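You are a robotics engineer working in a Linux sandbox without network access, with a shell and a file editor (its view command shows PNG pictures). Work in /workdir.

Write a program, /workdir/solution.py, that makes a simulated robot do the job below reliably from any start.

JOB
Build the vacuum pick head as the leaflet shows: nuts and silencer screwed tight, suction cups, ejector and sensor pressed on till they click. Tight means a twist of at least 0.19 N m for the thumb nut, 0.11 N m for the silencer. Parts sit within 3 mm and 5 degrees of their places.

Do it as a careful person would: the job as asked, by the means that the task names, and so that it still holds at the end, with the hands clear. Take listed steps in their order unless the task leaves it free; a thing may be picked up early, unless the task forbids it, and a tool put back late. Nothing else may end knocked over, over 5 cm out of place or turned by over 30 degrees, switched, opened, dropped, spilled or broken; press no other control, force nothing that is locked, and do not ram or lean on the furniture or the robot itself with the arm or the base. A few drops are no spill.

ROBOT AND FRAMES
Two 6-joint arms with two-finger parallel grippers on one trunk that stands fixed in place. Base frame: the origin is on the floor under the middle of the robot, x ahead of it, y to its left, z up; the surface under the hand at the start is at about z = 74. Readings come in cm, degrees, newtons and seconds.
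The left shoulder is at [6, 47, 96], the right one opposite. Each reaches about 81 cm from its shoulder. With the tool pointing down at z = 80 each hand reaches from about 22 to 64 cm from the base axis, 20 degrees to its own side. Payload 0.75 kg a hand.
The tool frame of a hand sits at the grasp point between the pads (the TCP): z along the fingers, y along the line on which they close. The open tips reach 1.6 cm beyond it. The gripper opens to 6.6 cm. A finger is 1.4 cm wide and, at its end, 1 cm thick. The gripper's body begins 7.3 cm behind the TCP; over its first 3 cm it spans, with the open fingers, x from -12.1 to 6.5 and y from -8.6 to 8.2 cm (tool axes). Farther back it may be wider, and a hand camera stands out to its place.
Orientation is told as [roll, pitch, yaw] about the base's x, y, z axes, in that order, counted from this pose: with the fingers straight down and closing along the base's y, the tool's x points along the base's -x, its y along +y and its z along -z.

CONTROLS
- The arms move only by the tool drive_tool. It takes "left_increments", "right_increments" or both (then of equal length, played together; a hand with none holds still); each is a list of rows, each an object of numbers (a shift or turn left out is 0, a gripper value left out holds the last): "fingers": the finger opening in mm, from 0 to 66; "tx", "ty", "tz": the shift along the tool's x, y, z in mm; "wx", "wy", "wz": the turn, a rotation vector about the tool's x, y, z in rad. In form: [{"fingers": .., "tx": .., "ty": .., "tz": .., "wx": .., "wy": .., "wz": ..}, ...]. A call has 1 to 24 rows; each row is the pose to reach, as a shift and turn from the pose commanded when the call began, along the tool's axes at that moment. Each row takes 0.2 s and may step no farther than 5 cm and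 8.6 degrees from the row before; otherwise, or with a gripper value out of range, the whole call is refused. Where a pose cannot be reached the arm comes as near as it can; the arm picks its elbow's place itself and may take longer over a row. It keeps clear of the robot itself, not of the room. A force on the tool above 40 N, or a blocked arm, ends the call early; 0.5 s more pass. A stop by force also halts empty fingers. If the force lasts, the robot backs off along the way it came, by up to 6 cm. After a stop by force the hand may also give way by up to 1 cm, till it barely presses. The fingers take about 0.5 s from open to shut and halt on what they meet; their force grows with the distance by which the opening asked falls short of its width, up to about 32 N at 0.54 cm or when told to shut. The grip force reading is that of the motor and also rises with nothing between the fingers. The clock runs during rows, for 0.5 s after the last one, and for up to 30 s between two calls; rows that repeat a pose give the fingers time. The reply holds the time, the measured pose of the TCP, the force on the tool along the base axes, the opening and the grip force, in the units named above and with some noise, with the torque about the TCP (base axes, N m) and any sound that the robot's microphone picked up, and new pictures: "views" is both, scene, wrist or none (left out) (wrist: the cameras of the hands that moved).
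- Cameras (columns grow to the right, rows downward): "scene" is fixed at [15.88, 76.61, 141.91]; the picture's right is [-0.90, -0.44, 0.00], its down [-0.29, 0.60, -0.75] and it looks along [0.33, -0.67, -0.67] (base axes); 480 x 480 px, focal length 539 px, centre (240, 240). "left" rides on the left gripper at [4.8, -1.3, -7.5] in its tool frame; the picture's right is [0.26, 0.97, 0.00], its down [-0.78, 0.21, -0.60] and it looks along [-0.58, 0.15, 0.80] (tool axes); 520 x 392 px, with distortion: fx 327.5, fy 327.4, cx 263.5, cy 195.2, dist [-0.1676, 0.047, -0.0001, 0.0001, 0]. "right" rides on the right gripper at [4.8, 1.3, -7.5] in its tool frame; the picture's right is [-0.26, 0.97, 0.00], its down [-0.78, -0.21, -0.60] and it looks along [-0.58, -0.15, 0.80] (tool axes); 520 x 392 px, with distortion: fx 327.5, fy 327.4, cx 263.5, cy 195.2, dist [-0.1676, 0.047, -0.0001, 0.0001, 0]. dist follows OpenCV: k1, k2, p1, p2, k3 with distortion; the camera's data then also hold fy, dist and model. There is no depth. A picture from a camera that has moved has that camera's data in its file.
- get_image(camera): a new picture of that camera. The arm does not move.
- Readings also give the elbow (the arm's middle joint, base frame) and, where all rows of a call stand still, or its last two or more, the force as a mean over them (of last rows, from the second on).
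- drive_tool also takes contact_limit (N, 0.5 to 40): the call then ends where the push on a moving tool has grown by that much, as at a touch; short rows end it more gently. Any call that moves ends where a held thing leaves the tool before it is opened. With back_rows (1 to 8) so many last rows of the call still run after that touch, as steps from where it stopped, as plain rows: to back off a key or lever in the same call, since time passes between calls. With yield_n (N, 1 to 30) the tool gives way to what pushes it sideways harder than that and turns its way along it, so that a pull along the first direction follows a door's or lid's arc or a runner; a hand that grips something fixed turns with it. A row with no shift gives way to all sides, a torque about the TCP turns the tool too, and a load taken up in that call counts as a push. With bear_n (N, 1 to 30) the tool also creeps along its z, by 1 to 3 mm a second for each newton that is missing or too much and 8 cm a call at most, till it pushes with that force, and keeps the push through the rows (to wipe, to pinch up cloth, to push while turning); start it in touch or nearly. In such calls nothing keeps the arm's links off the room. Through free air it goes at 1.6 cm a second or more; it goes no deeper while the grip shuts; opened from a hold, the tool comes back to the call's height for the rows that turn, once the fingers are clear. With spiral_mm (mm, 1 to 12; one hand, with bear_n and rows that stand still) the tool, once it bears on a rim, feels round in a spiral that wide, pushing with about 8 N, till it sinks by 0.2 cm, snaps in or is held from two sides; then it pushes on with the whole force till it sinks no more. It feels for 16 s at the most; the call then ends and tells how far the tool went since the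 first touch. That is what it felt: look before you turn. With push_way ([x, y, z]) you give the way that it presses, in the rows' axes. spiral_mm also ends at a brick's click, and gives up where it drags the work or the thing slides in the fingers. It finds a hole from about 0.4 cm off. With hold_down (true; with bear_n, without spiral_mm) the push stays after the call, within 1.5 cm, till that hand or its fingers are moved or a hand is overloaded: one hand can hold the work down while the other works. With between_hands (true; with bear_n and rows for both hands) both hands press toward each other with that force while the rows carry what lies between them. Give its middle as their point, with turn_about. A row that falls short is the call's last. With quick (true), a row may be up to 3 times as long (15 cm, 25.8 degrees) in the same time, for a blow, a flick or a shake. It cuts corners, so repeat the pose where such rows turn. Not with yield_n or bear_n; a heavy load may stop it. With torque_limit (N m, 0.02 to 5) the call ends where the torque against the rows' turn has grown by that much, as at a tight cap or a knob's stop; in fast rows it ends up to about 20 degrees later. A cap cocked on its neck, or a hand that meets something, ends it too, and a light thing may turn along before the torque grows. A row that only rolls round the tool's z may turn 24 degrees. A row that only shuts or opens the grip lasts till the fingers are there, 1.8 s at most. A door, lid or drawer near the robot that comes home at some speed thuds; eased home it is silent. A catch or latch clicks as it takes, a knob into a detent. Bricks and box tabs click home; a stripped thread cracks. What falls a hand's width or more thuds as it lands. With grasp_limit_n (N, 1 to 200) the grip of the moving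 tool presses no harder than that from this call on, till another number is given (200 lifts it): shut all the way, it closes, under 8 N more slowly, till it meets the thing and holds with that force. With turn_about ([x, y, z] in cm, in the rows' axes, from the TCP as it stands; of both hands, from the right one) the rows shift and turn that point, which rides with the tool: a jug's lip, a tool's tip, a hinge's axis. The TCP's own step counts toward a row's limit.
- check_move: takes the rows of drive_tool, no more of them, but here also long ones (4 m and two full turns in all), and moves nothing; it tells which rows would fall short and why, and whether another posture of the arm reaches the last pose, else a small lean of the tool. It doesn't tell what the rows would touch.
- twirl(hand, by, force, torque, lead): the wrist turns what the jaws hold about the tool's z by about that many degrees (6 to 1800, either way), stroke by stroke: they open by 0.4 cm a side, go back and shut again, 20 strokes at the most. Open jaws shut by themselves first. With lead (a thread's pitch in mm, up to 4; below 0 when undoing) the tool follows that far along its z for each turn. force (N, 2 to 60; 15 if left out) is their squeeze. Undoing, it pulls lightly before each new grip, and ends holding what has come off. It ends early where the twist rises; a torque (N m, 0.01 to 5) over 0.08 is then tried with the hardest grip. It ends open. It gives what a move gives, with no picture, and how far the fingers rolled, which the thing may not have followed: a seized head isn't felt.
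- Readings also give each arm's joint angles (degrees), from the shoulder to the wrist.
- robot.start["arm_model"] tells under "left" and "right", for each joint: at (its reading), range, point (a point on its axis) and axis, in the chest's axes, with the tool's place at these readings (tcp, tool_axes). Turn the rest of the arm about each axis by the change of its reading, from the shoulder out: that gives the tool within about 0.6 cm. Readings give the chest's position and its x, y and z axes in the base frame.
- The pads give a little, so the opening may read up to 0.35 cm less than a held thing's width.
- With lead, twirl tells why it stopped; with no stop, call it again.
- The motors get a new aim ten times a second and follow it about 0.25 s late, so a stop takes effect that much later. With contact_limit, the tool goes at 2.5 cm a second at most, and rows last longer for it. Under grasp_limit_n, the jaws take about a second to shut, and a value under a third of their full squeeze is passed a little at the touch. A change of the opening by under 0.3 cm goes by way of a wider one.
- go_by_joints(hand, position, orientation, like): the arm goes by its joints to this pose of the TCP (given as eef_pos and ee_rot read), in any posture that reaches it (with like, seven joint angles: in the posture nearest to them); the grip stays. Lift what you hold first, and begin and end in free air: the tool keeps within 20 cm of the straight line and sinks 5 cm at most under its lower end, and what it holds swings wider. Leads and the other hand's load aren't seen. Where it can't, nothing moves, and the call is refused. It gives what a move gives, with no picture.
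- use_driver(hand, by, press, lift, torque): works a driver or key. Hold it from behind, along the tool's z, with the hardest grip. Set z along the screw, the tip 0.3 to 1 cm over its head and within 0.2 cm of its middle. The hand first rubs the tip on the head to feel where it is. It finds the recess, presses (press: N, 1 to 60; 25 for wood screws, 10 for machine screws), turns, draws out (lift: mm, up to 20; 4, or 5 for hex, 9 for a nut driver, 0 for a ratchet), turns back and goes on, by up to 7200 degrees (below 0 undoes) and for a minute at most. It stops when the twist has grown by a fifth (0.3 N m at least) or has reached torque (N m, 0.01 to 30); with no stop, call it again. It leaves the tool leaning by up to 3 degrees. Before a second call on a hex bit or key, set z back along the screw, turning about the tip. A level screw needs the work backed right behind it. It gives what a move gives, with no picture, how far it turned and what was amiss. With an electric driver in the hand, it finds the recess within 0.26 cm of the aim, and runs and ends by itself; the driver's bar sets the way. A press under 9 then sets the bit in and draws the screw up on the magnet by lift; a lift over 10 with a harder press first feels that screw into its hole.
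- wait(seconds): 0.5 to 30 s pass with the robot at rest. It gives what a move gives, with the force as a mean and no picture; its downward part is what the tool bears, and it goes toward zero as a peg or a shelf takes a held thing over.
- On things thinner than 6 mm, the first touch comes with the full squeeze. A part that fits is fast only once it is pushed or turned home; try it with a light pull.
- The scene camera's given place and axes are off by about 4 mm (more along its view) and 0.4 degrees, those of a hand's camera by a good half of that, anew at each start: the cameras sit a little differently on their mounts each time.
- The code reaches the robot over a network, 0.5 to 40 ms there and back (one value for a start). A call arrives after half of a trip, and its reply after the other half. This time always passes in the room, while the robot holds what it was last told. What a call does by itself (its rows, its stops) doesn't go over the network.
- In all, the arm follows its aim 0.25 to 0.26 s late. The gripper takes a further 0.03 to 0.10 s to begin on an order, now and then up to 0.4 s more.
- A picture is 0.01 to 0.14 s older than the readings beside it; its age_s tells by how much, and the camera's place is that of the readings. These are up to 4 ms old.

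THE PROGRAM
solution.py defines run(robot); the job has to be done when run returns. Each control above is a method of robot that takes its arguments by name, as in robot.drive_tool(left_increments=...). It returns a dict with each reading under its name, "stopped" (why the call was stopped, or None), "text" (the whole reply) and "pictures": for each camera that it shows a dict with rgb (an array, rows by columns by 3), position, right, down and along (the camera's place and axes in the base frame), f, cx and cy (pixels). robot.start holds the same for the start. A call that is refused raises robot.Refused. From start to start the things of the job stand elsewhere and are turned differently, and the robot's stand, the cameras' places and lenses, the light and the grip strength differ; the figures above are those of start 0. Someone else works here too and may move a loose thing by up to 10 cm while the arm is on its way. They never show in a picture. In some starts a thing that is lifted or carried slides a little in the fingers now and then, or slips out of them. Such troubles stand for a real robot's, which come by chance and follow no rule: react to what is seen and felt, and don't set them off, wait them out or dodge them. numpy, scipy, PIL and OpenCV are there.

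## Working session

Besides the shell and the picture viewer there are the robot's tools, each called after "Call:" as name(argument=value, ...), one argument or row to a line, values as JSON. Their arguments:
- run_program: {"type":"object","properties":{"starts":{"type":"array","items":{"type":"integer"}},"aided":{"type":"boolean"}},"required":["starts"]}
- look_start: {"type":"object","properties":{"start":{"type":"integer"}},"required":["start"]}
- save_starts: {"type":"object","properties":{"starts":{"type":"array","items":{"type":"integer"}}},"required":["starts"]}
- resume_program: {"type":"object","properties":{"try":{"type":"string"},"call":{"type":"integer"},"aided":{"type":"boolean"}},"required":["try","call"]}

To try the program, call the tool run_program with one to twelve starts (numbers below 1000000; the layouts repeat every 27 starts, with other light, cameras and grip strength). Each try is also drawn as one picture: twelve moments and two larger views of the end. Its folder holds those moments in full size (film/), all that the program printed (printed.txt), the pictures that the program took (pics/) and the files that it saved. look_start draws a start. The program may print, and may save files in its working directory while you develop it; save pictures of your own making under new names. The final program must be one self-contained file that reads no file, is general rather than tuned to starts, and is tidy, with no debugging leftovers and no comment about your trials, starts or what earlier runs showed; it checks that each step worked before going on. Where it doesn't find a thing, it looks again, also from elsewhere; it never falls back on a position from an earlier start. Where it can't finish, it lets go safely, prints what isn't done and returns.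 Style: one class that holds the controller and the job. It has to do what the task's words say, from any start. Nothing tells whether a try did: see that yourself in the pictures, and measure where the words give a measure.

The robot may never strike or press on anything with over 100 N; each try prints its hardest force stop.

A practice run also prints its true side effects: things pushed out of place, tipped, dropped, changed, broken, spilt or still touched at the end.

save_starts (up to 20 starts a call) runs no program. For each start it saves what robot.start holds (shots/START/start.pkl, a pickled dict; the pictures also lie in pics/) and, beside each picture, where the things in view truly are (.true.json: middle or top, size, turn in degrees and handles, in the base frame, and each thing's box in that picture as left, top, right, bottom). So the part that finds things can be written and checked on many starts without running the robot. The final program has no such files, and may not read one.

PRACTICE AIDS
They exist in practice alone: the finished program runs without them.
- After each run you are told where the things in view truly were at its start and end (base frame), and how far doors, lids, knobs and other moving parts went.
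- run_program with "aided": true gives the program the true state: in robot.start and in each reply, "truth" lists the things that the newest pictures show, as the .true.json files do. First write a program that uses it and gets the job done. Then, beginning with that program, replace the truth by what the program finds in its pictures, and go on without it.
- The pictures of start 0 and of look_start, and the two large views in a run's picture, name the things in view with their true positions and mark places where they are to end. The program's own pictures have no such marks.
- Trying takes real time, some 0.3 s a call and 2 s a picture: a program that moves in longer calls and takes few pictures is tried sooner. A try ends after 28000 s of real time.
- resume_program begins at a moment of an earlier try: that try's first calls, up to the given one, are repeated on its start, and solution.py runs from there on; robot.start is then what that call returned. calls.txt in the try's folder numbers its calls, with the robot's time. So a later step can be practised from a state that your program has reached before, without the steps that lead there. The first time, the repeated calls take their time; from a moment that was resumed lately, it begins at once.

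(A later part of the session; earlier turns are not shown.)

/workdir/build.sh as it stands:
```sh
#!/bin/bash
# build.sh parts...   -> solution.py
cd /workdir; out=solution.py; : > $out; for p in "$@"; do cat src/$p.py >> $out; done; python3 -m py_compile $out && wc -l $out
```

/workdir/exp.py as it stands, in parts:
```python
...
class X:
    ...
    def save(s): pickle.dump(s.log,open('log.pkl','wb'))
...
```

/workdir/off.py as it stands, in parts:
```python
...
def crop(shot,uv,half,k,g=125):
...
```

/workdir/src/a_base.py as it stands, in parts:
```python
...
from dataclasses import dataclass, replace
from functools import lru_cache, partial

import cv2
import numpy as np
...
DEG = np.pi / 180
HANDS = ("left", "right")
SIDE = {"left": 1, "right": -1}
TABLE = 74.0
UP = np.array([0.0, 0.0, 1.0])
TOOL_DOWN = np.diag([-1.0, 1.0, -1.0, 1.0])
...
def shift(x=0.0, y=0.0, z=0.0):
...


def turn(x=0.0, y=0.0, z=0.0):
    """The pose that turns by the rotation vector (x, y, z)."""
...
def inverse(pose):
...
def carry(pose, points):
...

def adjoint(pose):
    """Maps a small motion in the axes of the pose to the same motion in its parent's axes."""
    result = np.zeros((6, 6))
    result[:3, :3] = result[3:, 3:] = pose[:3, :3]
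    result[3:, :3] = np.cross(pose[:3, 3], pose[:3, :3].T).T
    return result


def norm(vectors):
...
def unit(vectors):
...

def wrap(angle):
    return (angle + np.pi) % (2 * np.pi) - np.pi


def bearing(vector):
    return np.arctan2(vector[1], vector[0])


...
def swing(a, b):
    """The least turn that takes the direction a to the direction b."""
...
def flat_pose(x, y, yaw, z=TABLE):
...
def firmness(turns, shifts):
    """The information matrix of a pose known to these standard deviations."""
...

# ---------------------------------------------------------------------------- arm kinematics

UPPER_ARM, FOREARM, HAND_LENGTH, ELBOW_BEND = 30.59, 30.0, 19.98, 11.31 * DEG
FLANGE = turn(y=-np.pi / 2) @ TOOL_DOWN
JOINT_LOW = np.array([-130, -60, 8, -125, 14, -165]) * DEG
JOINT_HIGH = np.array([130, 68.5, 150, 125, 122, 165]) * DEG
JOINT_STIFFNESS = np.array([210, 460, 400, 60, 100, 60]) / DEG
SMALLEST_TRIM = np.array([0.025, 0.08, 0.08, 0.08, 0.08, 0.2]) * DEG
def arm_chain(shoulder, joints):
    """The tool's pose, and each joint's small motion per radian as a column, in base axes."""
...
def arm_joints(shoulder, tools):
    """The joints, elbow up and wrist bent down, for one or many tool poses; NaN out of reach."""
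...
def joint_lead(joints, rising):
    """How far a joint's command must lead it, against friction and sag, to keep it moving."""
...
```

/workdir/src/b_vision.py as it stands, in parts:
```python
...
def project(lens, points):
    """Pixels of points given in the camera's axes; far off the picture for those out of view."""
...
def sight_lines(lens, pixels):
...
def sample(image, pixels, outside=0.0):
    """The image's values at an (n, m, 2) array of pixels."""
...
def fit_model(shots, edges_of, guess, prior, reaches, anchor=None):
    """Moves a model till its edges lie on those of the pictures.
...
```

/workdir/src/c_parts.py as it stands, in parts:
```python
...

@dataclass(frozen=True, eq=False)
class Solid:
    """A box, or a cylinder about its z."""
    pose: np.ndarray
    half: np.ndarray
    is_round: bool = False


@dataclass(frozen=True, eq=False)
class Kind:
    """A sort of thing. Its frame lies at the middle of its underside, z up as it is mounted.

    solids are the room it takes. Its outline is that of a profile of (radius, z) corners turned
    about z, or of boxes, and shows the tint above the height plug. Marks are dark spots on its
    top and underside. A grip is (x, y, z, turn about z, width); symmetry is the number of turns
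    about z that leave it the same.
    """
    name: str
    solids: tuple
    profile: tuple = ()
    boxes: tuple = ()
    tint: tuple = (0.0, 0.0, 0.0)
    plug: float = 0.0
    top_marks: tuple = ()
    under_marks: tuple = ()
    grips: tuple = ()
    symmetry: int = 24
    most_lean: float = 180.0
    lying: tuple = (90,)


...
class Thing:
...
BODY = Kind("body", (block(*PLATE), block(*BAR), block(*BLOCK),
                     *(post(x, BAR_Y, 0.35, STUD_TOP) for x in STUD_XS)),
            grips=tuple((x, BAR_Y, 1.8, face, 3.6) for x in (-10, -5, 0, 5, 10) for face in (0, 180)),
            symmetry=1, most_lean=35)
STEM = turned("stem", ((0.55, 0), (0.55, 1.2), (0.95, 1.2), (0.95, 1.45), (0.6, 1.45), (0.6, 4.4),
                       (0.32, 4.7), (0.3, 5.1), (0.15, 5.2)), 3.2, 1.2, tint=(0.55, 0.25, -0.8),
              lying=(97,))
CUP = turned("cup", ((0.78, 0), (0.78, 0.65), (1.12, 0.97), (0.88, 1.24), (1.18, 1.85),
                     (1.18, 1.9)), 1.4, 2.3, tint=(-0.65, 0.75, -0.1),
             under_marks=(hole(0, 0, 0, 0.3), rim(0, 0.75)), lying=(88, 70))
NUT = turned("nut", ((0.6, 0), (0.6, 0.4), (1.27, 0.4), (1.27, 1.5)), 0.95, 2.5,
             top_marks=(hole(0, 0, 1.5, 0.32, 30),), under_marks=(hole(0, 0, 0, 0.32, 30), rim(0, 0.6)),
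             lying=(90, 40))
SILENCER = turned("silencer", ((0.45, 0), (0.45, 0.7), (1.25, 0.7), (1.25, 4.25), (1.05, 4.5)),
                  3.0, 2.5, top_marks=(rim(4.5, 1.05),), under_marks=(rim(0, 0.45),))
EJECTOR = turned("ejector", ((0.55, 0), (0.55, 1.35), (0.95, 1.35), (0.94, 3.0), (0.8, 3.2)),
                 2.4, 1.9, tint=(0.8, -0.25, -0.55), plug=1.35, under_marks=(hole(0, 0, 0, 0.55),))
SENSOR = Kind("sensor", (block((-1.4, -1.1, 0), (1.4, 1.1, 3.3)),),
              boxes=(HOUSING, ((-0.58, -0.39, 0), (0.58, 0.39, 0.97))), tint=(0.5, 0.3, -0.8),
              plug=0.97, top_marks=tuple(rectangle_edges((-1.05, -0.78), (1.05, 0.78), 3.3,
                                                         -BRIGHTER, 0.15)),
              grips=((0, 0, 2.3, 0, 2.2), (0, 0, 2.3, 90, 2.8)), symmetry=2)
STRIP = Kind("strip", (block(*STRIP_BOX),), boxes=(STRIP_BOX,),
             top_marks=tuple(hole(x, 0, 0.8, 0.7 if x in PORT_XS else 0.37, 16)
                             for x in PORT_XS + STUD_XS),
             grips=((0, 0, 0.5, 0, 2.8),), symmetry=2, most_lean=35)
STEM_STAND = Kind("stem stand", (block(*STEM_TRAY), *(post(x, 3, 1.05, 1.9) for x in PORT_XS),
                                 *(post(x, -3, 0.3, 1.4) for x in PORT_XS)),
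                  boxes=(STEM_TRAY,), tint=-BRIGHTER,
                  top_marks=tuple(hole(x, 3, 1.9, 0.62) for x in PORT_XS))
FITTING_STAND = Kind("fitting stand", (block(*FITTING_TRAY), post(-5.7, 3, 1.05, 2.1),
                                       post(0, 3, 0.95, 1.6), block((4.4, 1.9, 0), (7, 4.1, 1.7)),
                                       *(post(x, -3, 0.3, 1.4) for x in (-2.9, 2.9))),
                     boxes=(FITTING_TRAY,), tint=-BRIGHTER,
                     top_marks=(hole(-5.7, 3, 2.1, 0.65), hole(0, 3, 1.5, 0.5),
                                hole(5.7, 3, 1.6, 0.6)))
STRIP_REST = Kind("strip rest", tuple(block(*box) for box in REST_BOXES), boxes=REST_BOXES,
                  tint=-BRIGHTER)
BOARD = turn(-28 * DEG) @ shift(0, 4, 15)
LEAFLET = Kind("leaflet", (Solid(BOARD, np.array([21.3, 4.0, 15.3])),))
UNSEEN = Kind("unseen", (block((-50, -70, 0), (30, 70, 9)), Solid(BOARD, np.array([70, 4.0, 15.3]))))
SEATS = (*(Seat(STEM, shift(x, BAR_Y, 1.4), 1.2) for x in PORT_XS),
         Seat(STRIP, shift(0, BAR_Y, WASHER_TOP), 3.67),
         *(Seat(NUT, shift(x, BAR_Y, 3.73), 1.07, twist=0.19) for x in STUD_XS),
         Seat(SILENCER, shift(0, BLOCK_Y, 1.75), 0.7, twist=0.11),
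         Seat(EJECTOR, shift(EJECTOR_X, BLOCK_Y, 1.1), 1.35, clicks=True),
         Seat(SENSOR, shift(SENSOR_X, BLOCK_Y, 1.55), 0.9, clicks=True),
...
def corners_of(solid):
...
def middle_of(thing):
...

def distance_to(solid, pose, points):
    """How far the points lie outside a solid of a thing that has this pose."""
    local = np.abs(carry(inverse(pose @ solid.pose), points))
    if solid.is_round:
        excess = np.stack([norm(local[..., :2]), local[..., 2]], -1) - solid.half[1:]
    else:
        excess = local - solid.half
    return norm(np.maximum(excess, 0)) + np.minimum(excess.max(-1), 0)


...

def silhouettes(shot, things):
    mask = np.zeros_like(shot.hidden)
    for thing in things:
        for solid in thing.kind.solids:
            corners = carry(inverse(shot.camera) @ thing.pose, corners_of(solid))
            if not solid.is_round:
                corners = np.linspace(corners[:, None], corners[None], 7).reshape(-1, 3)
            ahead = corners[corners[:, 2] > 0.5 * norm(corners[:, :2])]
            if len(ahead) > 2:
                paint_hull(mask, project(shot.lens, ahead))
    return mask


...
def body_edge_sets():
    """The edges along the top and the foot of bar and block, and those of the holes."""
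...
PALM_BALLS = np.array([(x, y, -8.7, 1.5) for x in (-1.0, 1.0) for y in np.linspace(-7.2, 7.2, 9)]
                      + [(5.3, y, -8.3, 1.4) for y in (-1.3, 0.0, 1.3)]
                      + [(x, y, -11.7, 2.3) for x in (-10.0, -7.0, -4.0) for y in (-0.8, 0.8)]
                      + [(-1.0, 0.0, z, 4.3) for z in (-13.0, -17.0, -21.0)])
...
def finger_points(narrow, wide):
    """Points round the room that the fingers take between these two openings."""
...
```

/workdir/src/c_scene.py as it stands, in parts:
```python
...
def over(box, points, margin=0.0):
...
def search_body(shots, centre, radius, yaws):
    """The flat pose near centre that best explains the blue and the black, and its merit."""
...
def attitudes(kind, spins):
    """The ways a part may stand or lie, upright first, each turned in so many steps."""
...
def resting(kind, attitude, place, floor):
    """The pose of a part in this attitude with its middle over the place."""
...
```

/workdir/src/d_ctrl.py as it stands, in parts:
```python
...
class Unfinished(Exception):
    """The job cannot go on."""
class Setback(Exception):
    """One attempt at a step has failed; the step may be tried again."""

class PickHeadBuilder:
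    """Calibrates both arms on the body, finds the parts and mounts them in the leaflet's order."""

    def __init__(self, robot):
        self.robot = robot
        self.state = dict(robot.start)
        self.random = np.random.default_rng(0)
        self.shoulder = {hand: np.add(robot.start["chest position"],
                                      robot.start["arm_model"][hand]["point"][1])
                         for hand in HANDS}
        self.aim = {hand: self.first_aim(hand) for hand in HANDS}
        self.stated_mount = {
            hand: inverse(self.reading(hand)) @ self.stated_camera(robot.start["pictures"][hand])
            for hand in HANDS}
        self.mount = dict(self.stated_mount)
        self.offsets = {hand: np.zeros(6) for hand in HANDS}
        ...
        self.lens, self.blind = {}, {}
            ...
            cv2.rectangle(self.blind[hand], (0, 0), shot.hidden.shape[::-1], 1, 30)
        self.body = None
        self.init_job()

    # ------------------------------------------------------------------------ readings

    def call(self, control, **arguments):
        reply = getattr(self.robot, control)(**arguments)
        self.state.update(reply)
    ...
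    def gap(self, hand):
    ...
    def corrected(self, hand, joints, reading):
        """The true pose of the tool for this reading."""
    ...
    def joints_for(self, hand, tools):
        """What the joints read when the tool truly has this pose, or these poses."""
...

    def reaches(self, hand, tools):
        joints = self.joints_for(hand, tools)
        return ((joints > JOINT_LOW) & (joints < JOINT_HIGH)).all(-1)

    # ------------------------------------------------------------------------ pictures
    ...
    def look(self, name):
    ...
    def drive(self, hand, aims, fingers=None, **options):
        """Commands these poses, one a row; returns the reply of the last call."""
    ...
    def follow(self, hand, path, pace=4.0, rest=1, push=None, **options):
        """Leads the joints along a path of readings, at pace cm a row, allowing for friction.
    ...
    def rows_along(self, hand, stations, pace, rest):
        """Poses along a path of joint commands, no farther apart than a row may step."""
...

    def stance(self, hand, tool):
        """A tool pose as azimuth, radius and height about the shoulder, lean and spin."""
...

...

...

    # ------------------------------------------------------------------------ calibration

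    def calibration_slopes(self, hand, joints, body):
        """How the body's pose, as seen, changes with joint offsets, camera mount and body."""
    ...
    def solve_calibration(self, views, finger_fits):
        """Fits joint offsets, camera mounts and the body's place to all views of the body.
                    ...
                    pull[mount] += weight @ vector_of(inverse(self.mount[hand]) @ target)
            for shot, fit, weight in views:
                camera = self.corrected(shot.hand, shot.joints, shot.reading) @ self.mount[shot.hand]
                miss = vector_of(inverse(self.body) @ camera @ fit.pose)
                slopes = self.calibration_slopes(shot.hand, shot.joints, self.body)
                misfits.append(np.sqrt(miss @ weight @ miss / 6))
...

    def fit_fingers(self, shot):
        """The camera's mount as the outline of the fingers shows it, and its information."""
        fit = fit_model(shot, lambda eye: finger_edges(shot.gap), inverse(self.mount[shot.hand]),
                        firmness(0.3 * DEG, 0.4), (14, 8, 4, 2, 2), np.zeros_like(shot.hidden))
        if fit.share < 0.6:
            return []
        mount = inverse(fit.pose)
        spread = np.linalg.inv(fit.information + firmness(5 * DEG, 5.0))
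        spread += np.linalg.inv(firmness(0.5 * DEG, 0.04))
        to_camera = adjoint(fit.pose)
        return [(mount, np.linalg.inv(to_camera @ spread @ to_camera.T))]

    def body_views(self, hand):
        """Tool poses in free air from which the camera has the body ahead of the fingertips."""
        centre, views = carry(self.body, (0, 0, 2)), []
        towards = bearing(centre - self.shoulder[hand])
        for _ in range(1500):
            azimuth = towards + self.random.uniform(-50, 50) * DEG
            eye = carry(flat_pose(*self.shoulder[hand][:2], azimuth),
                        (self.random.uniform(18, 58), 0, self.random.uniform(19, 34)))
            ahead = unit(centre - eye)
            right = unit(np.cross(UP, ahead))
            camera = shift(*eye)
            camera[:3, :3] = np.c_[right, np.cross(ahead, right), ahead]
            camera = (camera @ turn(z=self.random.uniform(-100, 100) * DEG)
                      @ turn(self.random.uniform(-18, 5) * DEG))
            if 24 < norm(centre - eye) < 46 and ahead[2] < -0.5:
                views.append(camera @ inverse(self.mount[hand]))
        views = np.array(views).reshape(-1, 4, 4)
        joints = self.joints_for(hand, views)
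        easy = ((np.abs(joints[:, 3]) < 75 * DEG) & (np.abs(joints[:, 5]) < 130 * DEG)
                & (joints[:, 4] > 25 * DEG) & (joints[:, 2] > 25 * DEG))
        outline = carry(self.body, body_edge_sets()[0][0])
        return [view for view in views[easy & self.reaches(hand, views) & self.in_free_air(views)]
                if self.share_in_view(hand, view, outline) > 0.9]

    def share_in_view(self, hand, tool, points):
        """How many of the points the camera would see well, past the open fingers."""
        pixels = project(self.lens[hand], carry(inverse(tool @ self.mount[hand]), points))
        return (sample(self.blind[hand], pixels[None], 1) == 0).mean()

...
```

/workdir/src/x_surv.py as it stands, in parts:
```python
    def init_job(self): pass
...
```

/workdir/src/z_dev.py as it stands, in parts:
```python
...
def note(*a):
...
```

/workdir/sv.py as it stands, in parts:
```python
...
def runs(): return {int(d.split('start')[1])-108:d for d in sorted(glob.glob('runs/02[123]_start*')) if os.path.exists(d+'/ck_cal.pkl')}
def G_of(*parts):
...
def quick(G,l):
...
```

View /workdir/tmp/a.png

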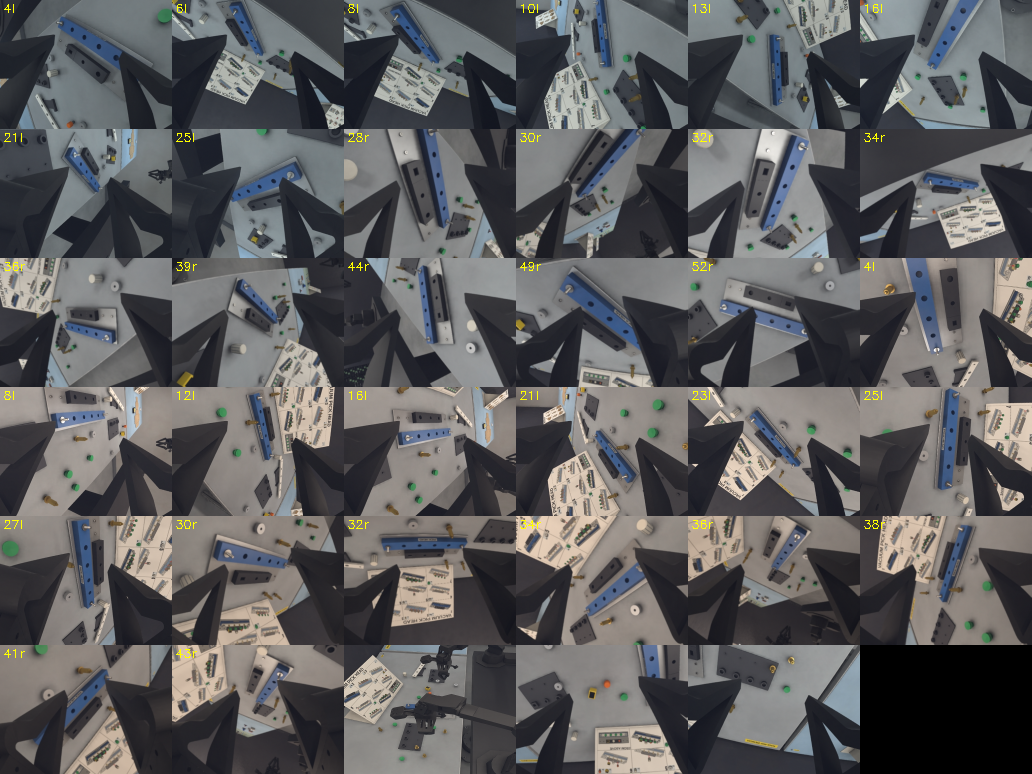

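```bash
cd /workdir
python3 - <<'EOF'
s=open('src/a_base.py').read()
s=s.replace("JOINT_LOW = np.array([-130, -60, 8, -125, 14, -165]) * DEG","JOINT_LOW = np.array([-130, -60, 28, -125, 14, -165]) * DEG").replace("[210, 460, 400, 60, 100, 60]","[210, 460, 400, 60, 100, 24]")
s=s.replace('''def adjoint(pose):''','''def carry_all(poses, points):
    """The points as each of many poses carries them."""
    return points @ np.swapaxes(poses[..., :3, :3], -1, -2) + poses[..., None, :3, 3]


def adjoint(pose):''')
s=s.replace('''def bearing(vector):''','''def excess(values, limit):
    return np.maximum(values - limit, 0)


def bearing(vector):''')
s=s.replace('''def wrap(angle):
    return (angle + np.pi) % (2 * np.pi) - np.pi


''','''def wrap(angle):  #D
    return (angle + np.pi) % (2 * np.pi) - np.pi  #D
  #D
  #D
''')
s=s.replace('''

# ---------------------------------------------------------------------------- arm kinematics''','''

def leaning_tool(x, y, z, yaw=0.0, lean=0.0):
    """A tool pose whose fingers point down, and ahead by the lean."""
    return flat_pose(x, y, yaw, z) @ turn(y=-lean) @ TOOL_DOWN


# ---------------------------------------------------------------------------- arm kinematics''')
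open('src/a_base.py','w').write(s)

s=open('src/c_parts.py').read()
a=s.index('def distance_to('); b=s.index('def silhouettes(')
s=s[:a]+'''def distance_to(solid, local):
    """How far points, given in a solid's own axes, lie outside it."""
    if solid.is_round:
        beyond = np.c_[norm(local[:, :2]), np.abs(local[:, 2])] - solid.half[1:]
    else:
        beyond = np.abs(local) - solid.half
    return norm(np.maximum(beyond, 0)) + np.minimum(beyond.max(-1), 0)


def room_at(things, points, most=8.0):
    """How far each point is from the nearest of the things, as far as most."""
    flat = np.reshape(points, (-1, 3))
    room = np.full(len(flat), most)
    low, high = flat.min(0, initial=1e3), flat.max(0, initial=-1e3)
    for thing in things:
        for solid in thing.kind.solids:
            pose = thing.pose @ solid.pose
            middle, extent = pose[:3, 3], np.abs(pose[:3, :3]) @ solid.half + most
            if (middle + extent > low).all() and (middle - extent < high).all():
                near = np.flatnonzero(flat[:, 2] < middle[2] + extent[2])
                near = near[(np.abs(flat[near, :2] - middle[:2]) < extent[:2]).all(1)]
                apart = distance_to(solid, carry(inverse(pose), flat[near]))
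                room[near] = np.minimum(room[near], apart)
    return room.reshape(np.shape(points)[:-1])


'''+s[b:]
s+='''

def gripper_room(tools, narrow, wide, things, most, load=()):
    """For each tool pose, how far the gripper and its load's points stay off things and table."""
    fingers = np.vstack([finger_points(narrow, wide), np.reshape(load, (-1, 3))])
    fingers, balls = carry_all(tools, fingers), carry_all(tools, PALM_BALLS[:, :3])
    fingers = np.minimum(room_at(things, fingers, most), fingers[..., 2] - TABLE + 0.2)
    balls = np.minimum(room_at(things, balls, most + 5), balls[..., 2] - TABLE)
    return np.minimum(fingers.min(-1), (balls - PALM_BALLS[:, 3] - 0.5).min(-1))


# ---------------------------------------------------------------------------- grasps

OPENING = 1.3


@lru_cache
def grasps_of(kind):
    """Tool poses in a part's frame, indexed [grasp, spin], with each grasp's width and cost.

    A grasp leans the tool about the line on which the fingers close, and has the part more or
    less deep between them. Spins that leave the part the same leave the grasp the same.
    """
    tools, widths, costs = [], [], []
    for x, y, z, face, width in kind.grips:
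        for lean in np.arange(-kind.most_lean, kind.most_lean + 1, 7.5):
            for pinch in (0.5, 0.9, 1.25):
                tool = leaning_tool(x, y, z, face * DEG, lean * DEG) @ shift(z=-pinch)
                tools.append([turn(z=2 * np.pi * i / kind.symmetry) @ tool
                              for i in range(kind.symmetry)])
                widths.append(width)
                costs.append(0.6 * pinch + 0.003 * abs(lean) + 0.05 * abs(x))
    return np.array(tools), np.array(widths), np.array(costs)


def seated(kind, held):
    """A part's pose in the tool's axes, once the flat pads have centred and aligned it."""
    faces = [turn(z=face * DEG + half)[:3, 1] for *_, face, _ in kind.grips for half in (0, np.pi)]
    across = held[1, :3] * (1, 1, 0) if kind.profile else max(faces, key=held[1, :3].dot)
    grip = np.array(kind.grips[0][:3])
    place = carry(held, grip) * (1, 0, 1)
    pose = held @ swing(across, held[1, :3])
    return shift(*place - carry(pose, grip)) @ pose
'''
s=s.replace("most_lean: float = 180.0","most_lean: float = 150.0").replace("symmetry=1, most_lean=35","symmetry=1, most_lean=45").replace("symmetry=2, most_lean=35","symmetry=2, most_lean=45").replace("lying=(97,))","lying=(97,), most_lean=105)")
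open('src/c_parts.py','w').write(s)

s=open('src/d_ctrl.py').read()
a=s.index('    def stance(self'); 
head=s[:a]
head=head.replace('''        self.body = None
        self.init_job()
''','''        self.body = None
        self.table = ((20.0, -65.0, 0.0), (79.0, 65.0, 0.0))
        self.fixtures = [Thing(UNSEEN, flat_pose(60, 0, -90 * DEG))]
        self.loose, self.filled, self.finished = [], [], []
        self.load = None
        self.surveys = 0
''')
head=head.replace('''    def reaches(self, hand, tools):
        joints = self.joints_for(hand, tools)
        return ((joints > JOINT_LOW) & (joints < JOINT_HIGH)).all(-1)
''','''    def posture_cost(self, hand, tools):
        """How awkward tool poses are for an arm; infinite where it does not reach them."""
        joints = self.joints_for(hand, tools)
        _, _, elbow, roll, pitch, spin = np.moveaxis(joints, -1, 0) / DEG
        cost = (4 * (1 + tools[..., 2, 2]) + (excess(52, elbow) / 20) ** 2
                + (excess(32, pitch) / 14) ** 2 + (excess(np.abs(roll), 30) / 50) ** 2
                + (spin / 250) ** 2)
        within = ((joints > JOINT_LOW) & (joints < JOINT_HIGH)).all(-1)
        return np.where(within & (tools[..., 2, 2] < -0.5), cost, np.inf)
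''')
head=head.replace('''class PickHeadBuilder:''','''@dataclass
class Load:
    """A part in a hand: its pose in the tool's axes, and that pose as the camera last saw it."""
    hand: str
    kind: Kind
    pose: np.ndarray
    seen: np.ndarray = None


class PickHeadBuilder:''')
tail='''    def relax(self, hand):
        """Commands the pose that the arm has, so that it presses on nothing."""
        joints = self.joints_for(hand, self.tool(hand))
        sag = (joint_lead(joints, True) + joint_lead(joints, False)) * (0, 0.28, 0.5, 0.5, 0.5, 0.5)
        stations = [arm_joints(self.shoulder[hand], self.aim[hand]), joints + sag]
        self.drive(hand, self.rows_along(hand, stations, 1.0, 0))

    def set_fingers(self, hand, gap, squeeze=200):
        return self.drive(hand, [self.aim[hand]] * 2, fingers=gap, grasp_limit_n=squeeze)

    def way_is_clear(self, hand, tools):
        """Whether a path soon rises above the parts, and keeps off all that is known."""
        load = () if self.load is None or self.load.hand != hand else carry(
            self.load.pose, corners_of(self.load.kind.solids[0]))
        places = tools[:, :3, 3]
        for things, wanted, slope in (([], 9.5, 0.6), (self.things(), 2.5, 0.2)):
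            room = gripper_room(tools, min(self.gap(hand), 4), 6.6 if self.load is None
                                else self.gap(hand), things, wanted, load)
            ends = [room[end] + slope * norm((places - places[end])[:, :2]) for end in (0, -1)]
            if (room < np.minimum(np.minimum(*ends), wanted) - 0.5).any():
                return False
        return True

    def swing_to(self, hand, tool, **options):
        """Moves the tool to a pose by the joints, the shoulder lifting it as far as is needed."""
        shoulder, offsets = self.shoulder[hand], self.offsets[hand]
        start, end = self.joints_for(hand, np.array([self.tool(hand), tool]))
        if np.isnan(end).any():
            raise Setback("a pose is out of reach")
        lifts = sorted(product((0, 5, 10, 16, 24, 34), repeat=2), key=sum)
        for first, last in DEG * np.multiply.outer(lifts, (0, -1, 0, 0, 0, 0)):
            path = [start, start + first, end + last, end]
            joints = np.concatenate([np.linspace(a, b, 2 + int(np.abs(b - a).max() / (3 * DEG)))
                                     for a, b in zip(path, path[1:])])
            if self.way_is_clear(hand, np.array([arm_chain(shoulder, row + offsets)[0]
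                                                 for row in joints])):
                break
        else:
            note("no clear way")  #D
            path = [start, start + first / 2, end + last / 2, end]
        reply = self.follow(hand, path[1:], **options)
        if reply["stopped"]:
            raise Setback("the arm was stopped on its way: " + reply["stopped"])

    def park(self, hand):
        """Takes a hand out of the other one's way, over its own side of the table."""
        rest = leaning_tool(*self.shoulder[hand][:2] + (24, 0), TABLE + 26)
        if norm(self.tool(hand)[:3, 3] - rest[:3, 3]) > 4:
            self.swing_to(hand, rest)

    def travel(self, hand, tool, **options):
        self.park(HANDS[1 - HANDS.index(hand)])
        self.swing_to(hand, tool, **options)

    # ------------------------------------------------------------------------ vantage points

    def vantages(self, hand, points, distances, count):
        """Tool poses in free air that show the points; their lines of sight, shares and costs."""
        target, draw = points.mean(0), partial(self.random.uniform, size=count)
        angles = np.c_[draw(-180, 180), draw(0, 55), draw(-180, 180)]
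        tools = np.tile(np.eye(4), (count, 1, 1))
        tools[:, :3, :3] = Rotation.from_euler("ZYZ", angles, True).as_matrix() @ TOOL_DOWN[:3, :3]
        lines = unit(sight_lines(self.lens[hand], np.c_[draw(215, 305), draw(70, 230)]))
        lines = np.einsum("nij,nj->ni", (tools @ self.mount[hand])[:, :3, :3], lines)
        tools[:, :3, 3] = (target - lines * draw(*distances)[:, None]
                           - (tools @ self.mount[hand])[:, :3, 3])
        costs = self.posture_cost(hand, tools)
        good = np.flatnonzero(np.isfinite(costs) & (lines[:, 2] < -0.55))[:200]
        good = good[(gripper_room(tools[good], 4.0, 6.6, self.things(), 3.0) > 2.5)
                    & (tools[good, 2, 3] > TABLE + 8.5)]
        cameras = tools[good] @ self.mount[hand]
        pixels = project(self.lens[hand], carry_all(np.linalg.inv(cameras), points))
        shares = (sample(self.blind[hand], pixels, 1) == 0).mean(1) if len(good) else good
        return tools[good], lines[good], shares, costs[good]

    def view(self, points, distances, earlier=(), slope=60 * DEG):
        """Takes a picture of the points from about this slope, and unlike the earlier ones."""
        target, choices = points.mean(0), []
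        for hand in [shot.hand for shot in earlier[:1]] or HANDS:
            tools, lines, shares, costs = self.vantages(hand, points, distances, 2500)
            blocked = room_at(self.things(), target - lines[:, None] * np.arange(3.5, 12)[:, None], 1.0)
            costs += 8 * (1 - shares) + 3 * (1 - blocked.min(1)).clip(0, 1)
            costs += 2.5 * np.abs(np.arcsin(-lines[:, 2]) - slope)
            costs += 0.6 * np.abs(self.joints_for(hand, tools) - self.joints(hand)).max(1)
            for shot in earlier:
                costs += 7 * excess(0.6, norm(lines - unit(target - shot.camera[:3, 3])))
            choices += [(cost, hand, tool) for cost, tool in zip(costs, tools)]
        if not choices:
            raise Setback("a place cannot be looked at")
        _, hand, tool = min(choices, key=lambda choice: choice[0])
        self.travel(hand, tool, fingers=6.6)
        return self.look(hand)

    def views(self, points, distances):
        first = self.view(points, distances)
        return [first, self.view(points, distances, [first])]

'''
a=s.index('    # ------------------------------------------------------------------------ calibration'); b=s.index('    def fit_fingers(')
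cal=s[a:b]+'''    def fit_fingers(self, shot):
        """The camera's mount as the outline of the fingers shows it, and its information."""
        bare = replace(shot, camera=np.eye(4), hidden=np.zeros_like(shot.hidden))
        fit = fit_model([bare], finger_edges, inverse(self.mount[shot.hand]),
                        firmness(0.3 * DEG, 0.4), (14, 8, 4, 2, 2))
        if fit.share < 0.6:
            return []
        spread = np.linalg.inv(fit.information + firmness(5 * DEG, 5.0))
        spread += np.linalg.inv(firmness(0.5 * DEG, 0.04))
        to_camera = adjoint(fit.pose)
        return [(inverse(fit.pose), np.linalg.inv(to_camera @ spread @ to_camera.T))]

    def sight_body(self, shot, spread, search):
        """The body's pose in the axes of a camera known only to this spread, and its weight."""
        camera = self.corrected(shot.hand, shot.joints, shot.reading) @ self.mount[shot.hand]
        shots, guess = [replace(shot, camera=camera)], self.body
        if search:
            yaws = bearing(self.body[:3, 0]) + np.arange(-12, 13, 3) * DEG
            guess, _ = search_body(shots, self.body[:3, 3], 12, yaws)
        prior = np.linalg.inv(spread + np.linalg.inv(firmness(1 * DEG, 1.0 if search else 0.3)))
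        fit = fit_model(shots, partial(body_edges, details=False), guess, prior, (16, 10, 6, 4))
        fit = fit_model(shots, body_edges, fit.pose, firmness(10 * DEG, 5.0), (5, 3, 2, 2))
        if fit.share < 0.6 or fit.count < 100:
            return []
        local = inverse(camera) @ fit.pose
        to_body = adjoint(inverse(local))
        spread = to_body @ np.linalg.inv(firmness(0.06 * DEG, 0.03)) @ to_body.T
        spread += 2 * np.linalg.inv(fit.information + firmness(10 * DEG, 5.0))
        return [(shot, local, np.linalg.inv(spread))]

    def locate_body(self):
        """Finds the body roughly: in the fixed camera's picture, or else from above."""
        for hand in HANDS:
            self.park(hand)
        for pictures in (lambda: [self.look("scene")], self.overview, self.overview):
            self.body, merit = search_body(pictures(), (45, 0), 36, np.arange(0, 360, 6) * DEG)
            note("body", self.body[:2, 3], bearing(self.body[:3, 0]) / DEG, merit)  #D
            if merit > 0.45:
                return
        raise Unfinished("the body is not to be seen")

    def calibrate(self):
        """Learns how far the joints' readings and the cameras' stated places are off."""
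        shots, views, finger_fits = [], [], {hand: [] for hand in HANDS}
        covariance, _ = self.solve_calibration(views, finger_fits)
        for hand in sorted(HANDS, key=lambda name: -SIDE[name] * self.body[1, 3]):
            for _ in range(14):
                good = sum(shot.hand == hand for shot, _, _ in views)
                outline = carry(self.body, body_edge_sets()[0][0][::4])
                tools, _, shares, costs = self.vantages(hand, outline, (24, 46), 6000)
                tools = tools[(shares >= min(0.9, shares.max(initial=0))) & (costs < 4)]
                if good == 7 or not len(tools):
                    break
                slopes = [self.calibration_slopes(hand, joints, self.body)
                          for joints in self.joints_for(hand, tools)]
                spreads = [slope @ covariance @ slope.T for slope in slopes]
                gains = np.linalg.slogdet(np.eye(6) + firmness(0.15 * DEG, 0.06) @ spreads)[1]
                choice = np.argmax(gains - 0.04 * norm(tools[:, :3, 3] - self.body[:3, 3]))
                self.travel(hand, tools[choice], fingers=6.6 if good < 5 else 4.0)
                shots.append(self.look(hand))
                finger_fits[hand] += self.fit_fingers(shots[-1])
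                views += self.sight_body(shots[-1], spreads[choice], True)
                covariance, _ = self.solve_calibration(views, finger_fits)
        views = [view for shot in shots for view in self.sight_body(shot, np.zeros((6, 6)), False)]
        _, misfits = self.solve_calibration(views, finger_fits)
        note("calibrated", len(shots), misfits, self.body[:2, 3], bearing(self.body[:3, 0]) / DEG, [self.offsets[h] / DEG for h in HANDS])  #D
        return all(sum(misfit < 3.5 for (shot, _, _), misfit in zip(views, misfits)
                       if shot.hand == hand) >= 5 for hand in HANDS)

'''
cal=cal.replace("for shot, fit, weight in views:","for shot, local, weight in views:").replace("camera @ fit.pose)\n                slopes","camera @ local)\n                slopes")
open('src/d_ctrl.py','w').write(head+tail+cal)
s=open('src/a_base.py').read().replace("from functools import lru_cache, partial\n","from functools import lru_cache, partial\nfrom itertools import product\n"); open('src/a_base.py','w').write(s)
EOF
cat > src/e_plan.py <<'EOF'
    # ------------------------------------------------------------------------ what stands where

    def things(self, *without):
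        """All that is known to stand on the table, but for the given things."""
        body = [] if self.body is None else [Thing(BODY, self.body)]
        mounted = [Thing(seat.kind, self.body @ seat.pose) for seat in self.filled]
        return body + mounted + [thing for thing in self.fixtures + self.loose
                                 if thing not in without]

    def stands(self):
        return [thing for thing in self.fixtures if thing.kind in STANDS]

    # ------------------------------------------------------------------------ planning

    def handling_costs(self, kind, pose, things, seat=None):
        """The cost of holding a part in this pose, indexed [hand, grasp, spin]."""
        tools, widths, _ = grasps_of(kind)
        return self.tool_costs(pose @ tools, widths, things, seat)

    def tool_costs(self, tools, widths, things, seat=None):
        """How awkward and how cramped it is to come to tool poses, indexed [hand, grasp, spin]."""
        raised = shift(z=3 + (seat.travel if seat else 1)) @ tools
        costs = np.array([np.maximum(self.posture_cost(hand, tools), self.posture_cost(hand, raised))
                          for hand in HANDS])
        screwed = seat is not None and seat.twist > 0
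        if screwed:
            costs[:, tools[..., 2, 2] > -np.cos(3.5 * DEG)] = np.inf
        rooms = np.full(tools.shape[:2], 1.0)
        for width in np.unique(widths):
            which = (np.isfinite(costs).any(0) | screwed & np.isfinite(costs).any((0, 2))[:, None])
            which &= (widths == width)[:, None]
            ways = np.array([tools[which], tools[which] @ shift(z=-2.5)])
            rooms[which] = gripper_room(ways, width - 0.2, width + OPENING, things, 1.0).min(0)
        if screwed:
            rooms[:] = rooms.min(1, keepdims=True)
        costs += np.where(rooms > 0.18, 4 * excess(0.7, rooms), np.inf)
        return costs * (1 if seat is None else 1.5)

    def resting_places(self, kind, things, ways, count):
        """Poses, well spread, in which a part could be put down with free room all round it."""
        near = self.table[0][0]
        places = np.array([(x, y, TABLE) for x in np.arange(near + 4, 62, 2.0)
                           for y in np.arange(-44, 45, 2.0)])
        length = kind.solids[0].half[0] - 1.2
        poses = []
        for attitude in ways:
            outline = places[:, None] + np.linspace(-length, length, 9)[:, None] * attitude[:3, 0]
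            room = room_at(things, outline + UP, 6.0).min(1) * over(self.table, outline, 3).all(1)
            merit = np.where(room > (2.6 if kind is STRIP else 3.8), room, -np.inf)
            merit -= 0.08 * norm(places[:, :2] - (32, 0))
            for _ in range(count):
                if merit.max() > -np.inf:
                    place = places[merit.argmax()]
                    poses.append(resting(kind, attitude, place, TABLE))
                    merit[norm(places - place) < 9] = -np.inf
        return poses

    def first_move(self, part, seat, things):
        """The cheapest way of a part to its seat, if need be by way of rests on the table.

        Returns its cost and its first move: hand, grasp, spin and the rest to go to, if any.
        """
        kind, own = part.kind, grasps_of(part.kind)[2]
        source = self.handling_costs(kind, part.pose, things)
        goal = self.handling_costs(kind, self.body @ seat.pose, things, seat).min(2)
        rests, tables, best = [None], [goal], (np.inf, None)
        ways = attitudes(kind, 8 if kind is not STRIP else 24)
        for more, count in (([], 0), ([way for way in ways if way[2, 2] > 0.9], 12 if kind.profile else 5),
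                            ([way for way in ways if abs(way[2, 2]) < 0.2], 3)):
            if best[0] < 8 or not (np.isfinite(source).any() and np.isfinite(goal).any()):
                break
            for rest in self.resting_places(kind, things, more, count):
                rests.append(rest)
                tables.append(self.handling_costs(kind, rest, things).min(2))
            stack = np.array(tables)
            steps = (stack[:, None] + stack + own).min((2, 3)) + 4
            onward = np.r_[0, np.full(len(rests) - 1, np.inf)]
            for _ in range(3):
                onward = np.minimum(onward, (steps + onward).min(1))
            totals = source.min(2) + stack + own + onward[:, None, None]
            rest, hand, grasp = np.unravel_index(totals.argmin(), totals.shape)
            best = totals.min(), (HANDS[hand], grasp, source[hand, grasp].argmin(), rests[rest])
        return best

    def move_aside(self, part, keep_clear):
        """The first move that takes a part to a free place away from the given things."""
        things, own = self.things(part), grasps_of(part.kind)[2]
        source = self.handling_costs(part.kind, part.pose, things)
        ways = [way for way in attitudes(part.kind, 8 if part.kind is not STRIP else 24)
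                if abs(way[2, 2] - part.pose[2, 2]) < 0.45 or way[2, 2] > 0.9]
        best = np.inf, None
        for rest in self.resting_places(part.kind, things + keep_clear, ways, 1 + 8 // len(ways)):
            totals = source.min(2) + self.handling_costs(part.kind, rest, things).min(2) + own
            hand, grasp = np.unravel_index(totals.argmin(), totals.shape)
            if totals.min() < best[0]:
                best = totals.min(), (HANDS[hand], grasp, source[hand, grasp].argmin(), rest)
        return best

    def overreach(self, bodies):
        """How far the farthest screwed seat lies beyond an upright hand's reach, for each pose."""
        seats = carry_all(bodies, np.array([seat.pose[:3, 3] for seat in SEATS if seat.twist]))
        spans = [norm((seats - self.shoulder[hand])[..., :2]) for hand in HANDS]
        return np.min(spans, 0).max(-1) - UPRIGHT_REACH
EOF
python3 - <<'EOF'
s=open('/workdir/src/c_parts.py').read()
s=s.replace("BOARD = turn(","STANDS = (STEM_STAND, FITTING_STAND, STRIP_REST)\nBOARD = turn(")
open('/workdir/src/c_parts.py','w').write(s)
s=open('/workdir/src/a_base.py').read()
s=s.replace("FLANGE = turn(","UPRIGHT_REACH = 58.5\nFLANGE = turn(")
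open('/workdir/src/a_base.py','w').write(s)
EOF
cat > t18.py <<'EOF'
from sv import *
G=G_of('a_base','b_vision','c_parts','c_scene','d_ctrl','e_plan'); globals().update({k:v for k,v in G.items() if k[0]!='_'})
cv2.setNumThreads(1); G['note']=lambda *a:None
K={k.name:k for k in (STEM,CUP,NUT,SILENCER,EJECTOR,SENSOR,STRIP,LEAFLET)+STANDS}
def world(l):
    S,T,body,off,offsets,mount,shoulder=pickle.load(open(f'tmp/sv{l}.pkl','rb')); table,P=pickle.load(open(f'tmp/scene{l}.pkl','rb'))
    b=object.__new__(PickHeadBuilder); b.offsets,b.mount,b.shoulder,b.body,b.table=offsets,mount,shoulder,body,table; b.filled=[]; b.fixtures=[]; b.loose=[]
    for n,p,m in P:
        t=Thing(K[n],p,m)
        if K[n] in STANDS+(LEAFLET,): b.fixtures.append(t)
        elif sum(x.kind is t.kind for x in b.loose)<sum(s.kind is t.kind for s in SEATS):
            tt=min(T,key=lambda q:norm(middle_of(t)-q['centre']))
            if tt['tilt']<3 and t.kind is not STRIP: t.pose=flat_pose(*(tt['centre']+off)[:2],tt['yaw']*DEG,tt['foot_top_z'][0])
            if t.kind is STRIP and tt['tilt']<6: t.pose=t.pose@turn(-np.arcsin(t.pose[2,1]))
            b.loose.append(t)
    return b
if __name__=='__main__':
  for l in runs():
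    b=world(l); st=[t for t in b.loose if t.kind is STRIP][0]; c=b.handling_costs(STRIP,st.pose,b.things(st)); g=np.unravel_index(c.argmin(),c.shape)
    bad=[(t.kind.name,middle_of(t)[:2].round()) for t in b.loose if t is not st and not np.isfinite(b.handling_costs(t.kind,t.pose,b.things(t))).any()]
    print(l,'body',b.body[:2,3].round(),round(bearing(b.body[:3,0])/DEG),'over %.1f'%b.overreach(b.body),'| strip',st.pose[:3,3].round(1),round(bearing(st.pose[:3,0])/DEG),'roll %.0f'%(np.arcsin(st.pose[2,1])/DEG),'r %.0f'%norm((st.pose[:3,3]-b.shoulder['right'])[:2]),'cost %.1f'%c.min(),bad)
EOF
time python3 t18.py
```

```text
0 body [43.  3.] 79 over -3.3 | strip [ 53.  -34.8  75. ] 81 roll 0 r 49 cost 0.1 []
1 body [38. -9.] -176 over 2.3 | strip [ 57.6 -44.5  75.1] 95 roll -0 r 52 cost 0.1 []
2 body [54. -2.] -9 over 12.9 | strip [ 59.8 -29.3  75.2] 94 roll 0 r 57 cost 0.1 [('cup', array([72., 24.]))]
3 body [42. -7.] 88 over -1.0 | strip [ 29.5 -33.3  74.1] 79 roll -0 r 27 cost 1.3 []
4 body [ 49. -10.] -179 over 9.6 | strip [ 59.7 -35.3  75.3] 94 roll 0 r 55 cost 0.1 []
5 body [30.  9.] 90 over -7.4 | strip [ 58.4 -33.4  75.2] 104 roll 0 r 54 cost 2.2 []
6 body [40. -7.] -110 over -4.2 | strip [ 58.1 -32.7  75. ] 80 roll 0 r 54 cost 1.2 []
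7 body [ 39. -14.] -136 over 1.0 | strip [ 55.5 -52.9  75.1] 78 roll 0 r 50 cost 0.5 [('cup', array([61., -1.]))]
8 body [44. -4.] -98 over 0.9 | strip [ 53.4 -36.4  75.1] 94 roll 0 r 49 cost 0.1 []
9 body [53. -9.] 3 over 11.0 | strip [ 64.2 -39.8  75.3] 101 roll 0 r 59 cost 2.4 []
10 body [46.  3.] -90 over 3.2 | strip [ 57.4 -31.6  74.9] 83 roll 0 r 54 cost 0.1 []
11 body [38. -7.] -92 over -5.3 | strip [ 28.4 -39.   73.8] 98 roll -0 r 24 cost inf []
12 body [ 43. -10.] 176 over 4.5 | strip [ 62.  -42.   74.8] 83 roll 29 r 56 cost inf []
13 body [49. -8.] -92 over 1.5 | strip [ 61.6 -42.5  75. ] 70 roll 0 r 56 cost 0.1 []
14 body [41.  7.] -91 over -3.3 | strip [ 73.7 -25.3  73.9] 78 roll 0 r 71 cost inf []
15 body [46. 19.] -2 over 2.5 | strip [ 53.9 -11.1  74.8] 84 roll 0 r 60 cost 0.1 []
16 body [41. -3.] -90 over -0.2 | strip [ 54.7 -38.   75.2] 84 roll 0 r 49 cost 0.1 []
17 body [41. -4.] -90 over -0.9 | strip [ 59.2 -42.1  74.1] 47 roll 0 r 53 cost 1.1 []
18 body [47. -3.] -3 over 8.4 | strip [ 63.4 -41.7  75. ] 90 roll 0 r 58 cost inf []
19 body [ 45. -14.] -87 over -0.9 | strip [ 61.4 -27.6  74.7] 64 roll 0 r 59 cost 0.1 []
20 body [47. -7.] 95 over 1.0 | strip [ 33.1 -19.5  74. ] 96 roll -0 r 39 cost 1.7 []
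21 body [ 37. -11.] -98 over -3.5 | strip [ 62.4 -47.   74.7] 60 roll 27 r 56 cost inf []
22 body [39.  6.] 10 over 3.5 | strip [ 56.1 -44.7  74.9] 76 roll 0 r 50 cost 0.1 []
23 body [43.  2.] -136 over 2.4 | strip [ 66.3 -30.1  75.1] 27 roll -1 r 63 cost 0.2 []
24 body [36.  8.] -86 over -7.1 | strip [ 55.6 -24.9  75.2] 88 roll 0 r 54 cost 0.1 []
26 body [58.  8.] -93 over 9.8 | strip [ 61.8 -29.9  75.1] 65 roll -0 r 58 cost 0.3 []
real	0m47.147s
user	0m43.908s
sys	0m2.468s
```

```bash
cd /workdir && cat > t19.py <<'EOF'
from t18 import *
def why(b,t,things):
    tools,w,_=grasps_of(t.kind); T=t.pose@tools
    c=np.array([np.maximum(b.posture_cost(h,T),b.posture_cost(h,shift(z=4)@T)) for h in HANDS]).min(0); ok=np.isfinite(c); print('  reachable',ok.sum())
    if not ok.any(): return
    for x in [None]+things:
        r=gripper_room(T[ok],w[0]-.2,w[0]+OPENING,[x] if x else [],1.0)
        if (r<.18).any() and (x is None or (r<r0-1e-6).any()): print('  ',x and (x.kind.name,middle_of(x).round(1)),(r<.18).sum(),'best %.2f'%r.max())
        if x is None: r0=r
for l,k,p in ((2,CUP,(72,24)),(7,CUP,(61,-1)),(18,STRIP,(63,-42)),(12,STRIP,(63,-42)),(21,STRIP,(63,-42)),(5,STRIP,(63,-42)),(9,STRIP,(63,-42))):
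    b=world(l); t=min([t for t in b.loose if t.kind is k],key=lambda t:norm(t.pose[:2,3]-p)); print(l,k.name,t.pose[:3,3],t.pose[:3,2]); why(b,t,b.things(t))
EOF
python3 t19.py; python3 sv.py 12 14 >/dev/null; python3 -c "
from PIL import Image
i=Image.open('/workdir/tmp/a.png'); i.crop((400,0,1056,400)).save('/workdir/tmp/b.png'); a=Image.new('RGB',(1312,400)); a.paste(i.crop((400,0,1056,400)),(0,0)); a.paste(i.crop((400,608,1056,1008)),(656,0)); a.save('/workdir/tmp/a.png')"
```

```text
2 cup [71.86 24.25 74.  ] [0. 0. 1.]
  reachable 57
   None 11 best 1.00
   ('stem stand', array([51.2, 31.9, 74.3])) 17 best 1.00
   ('stem', array([66.5, 24.2, 76.6])) 57 best 0.08
7 cup [61.45 -1.   74.  ] [0. 0. 1.]
  reachable 21
   None 6 best 0.74
   ('body', array([ 39.1, -13.7,  74.3])) 9 best 0.74
   ('ejector', array([58.4, -8.3, 75.6])) 12 best 0.69
   ('stem', array([56.8, -3.5, 76.6])) 21 best -0.08
18 strip [ 63.36 -41.7   75.  ] [ 0.   -0.01  1.  ]
  reachable 54
   ('strip rest', array([ 63.8, -37.6,  74.1])) 54 best 0.17
12 strip [ 61.97 -42.02  74.8 ] [ 0.48 -0.06  0.87]
  reachable 0
21 strip [ 62.38 -46.98  74.65] [ 0.39 -0.22  0.89]
  reachable 0
5 strip [ 58.43 -33.37  75.19] [ 0. -0.  1.]
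  reachable 78
   ('strip rest', array([ 56.7, -38.5,  74.1])) 74 best 0.27
9 strip [ 64.22 -39.82  75.3 ] [-0.  0.  1.]
  reachable 42
   ('strip rest', array([ 62.2, -35.5,  74.2])) 34 best 0.32
```

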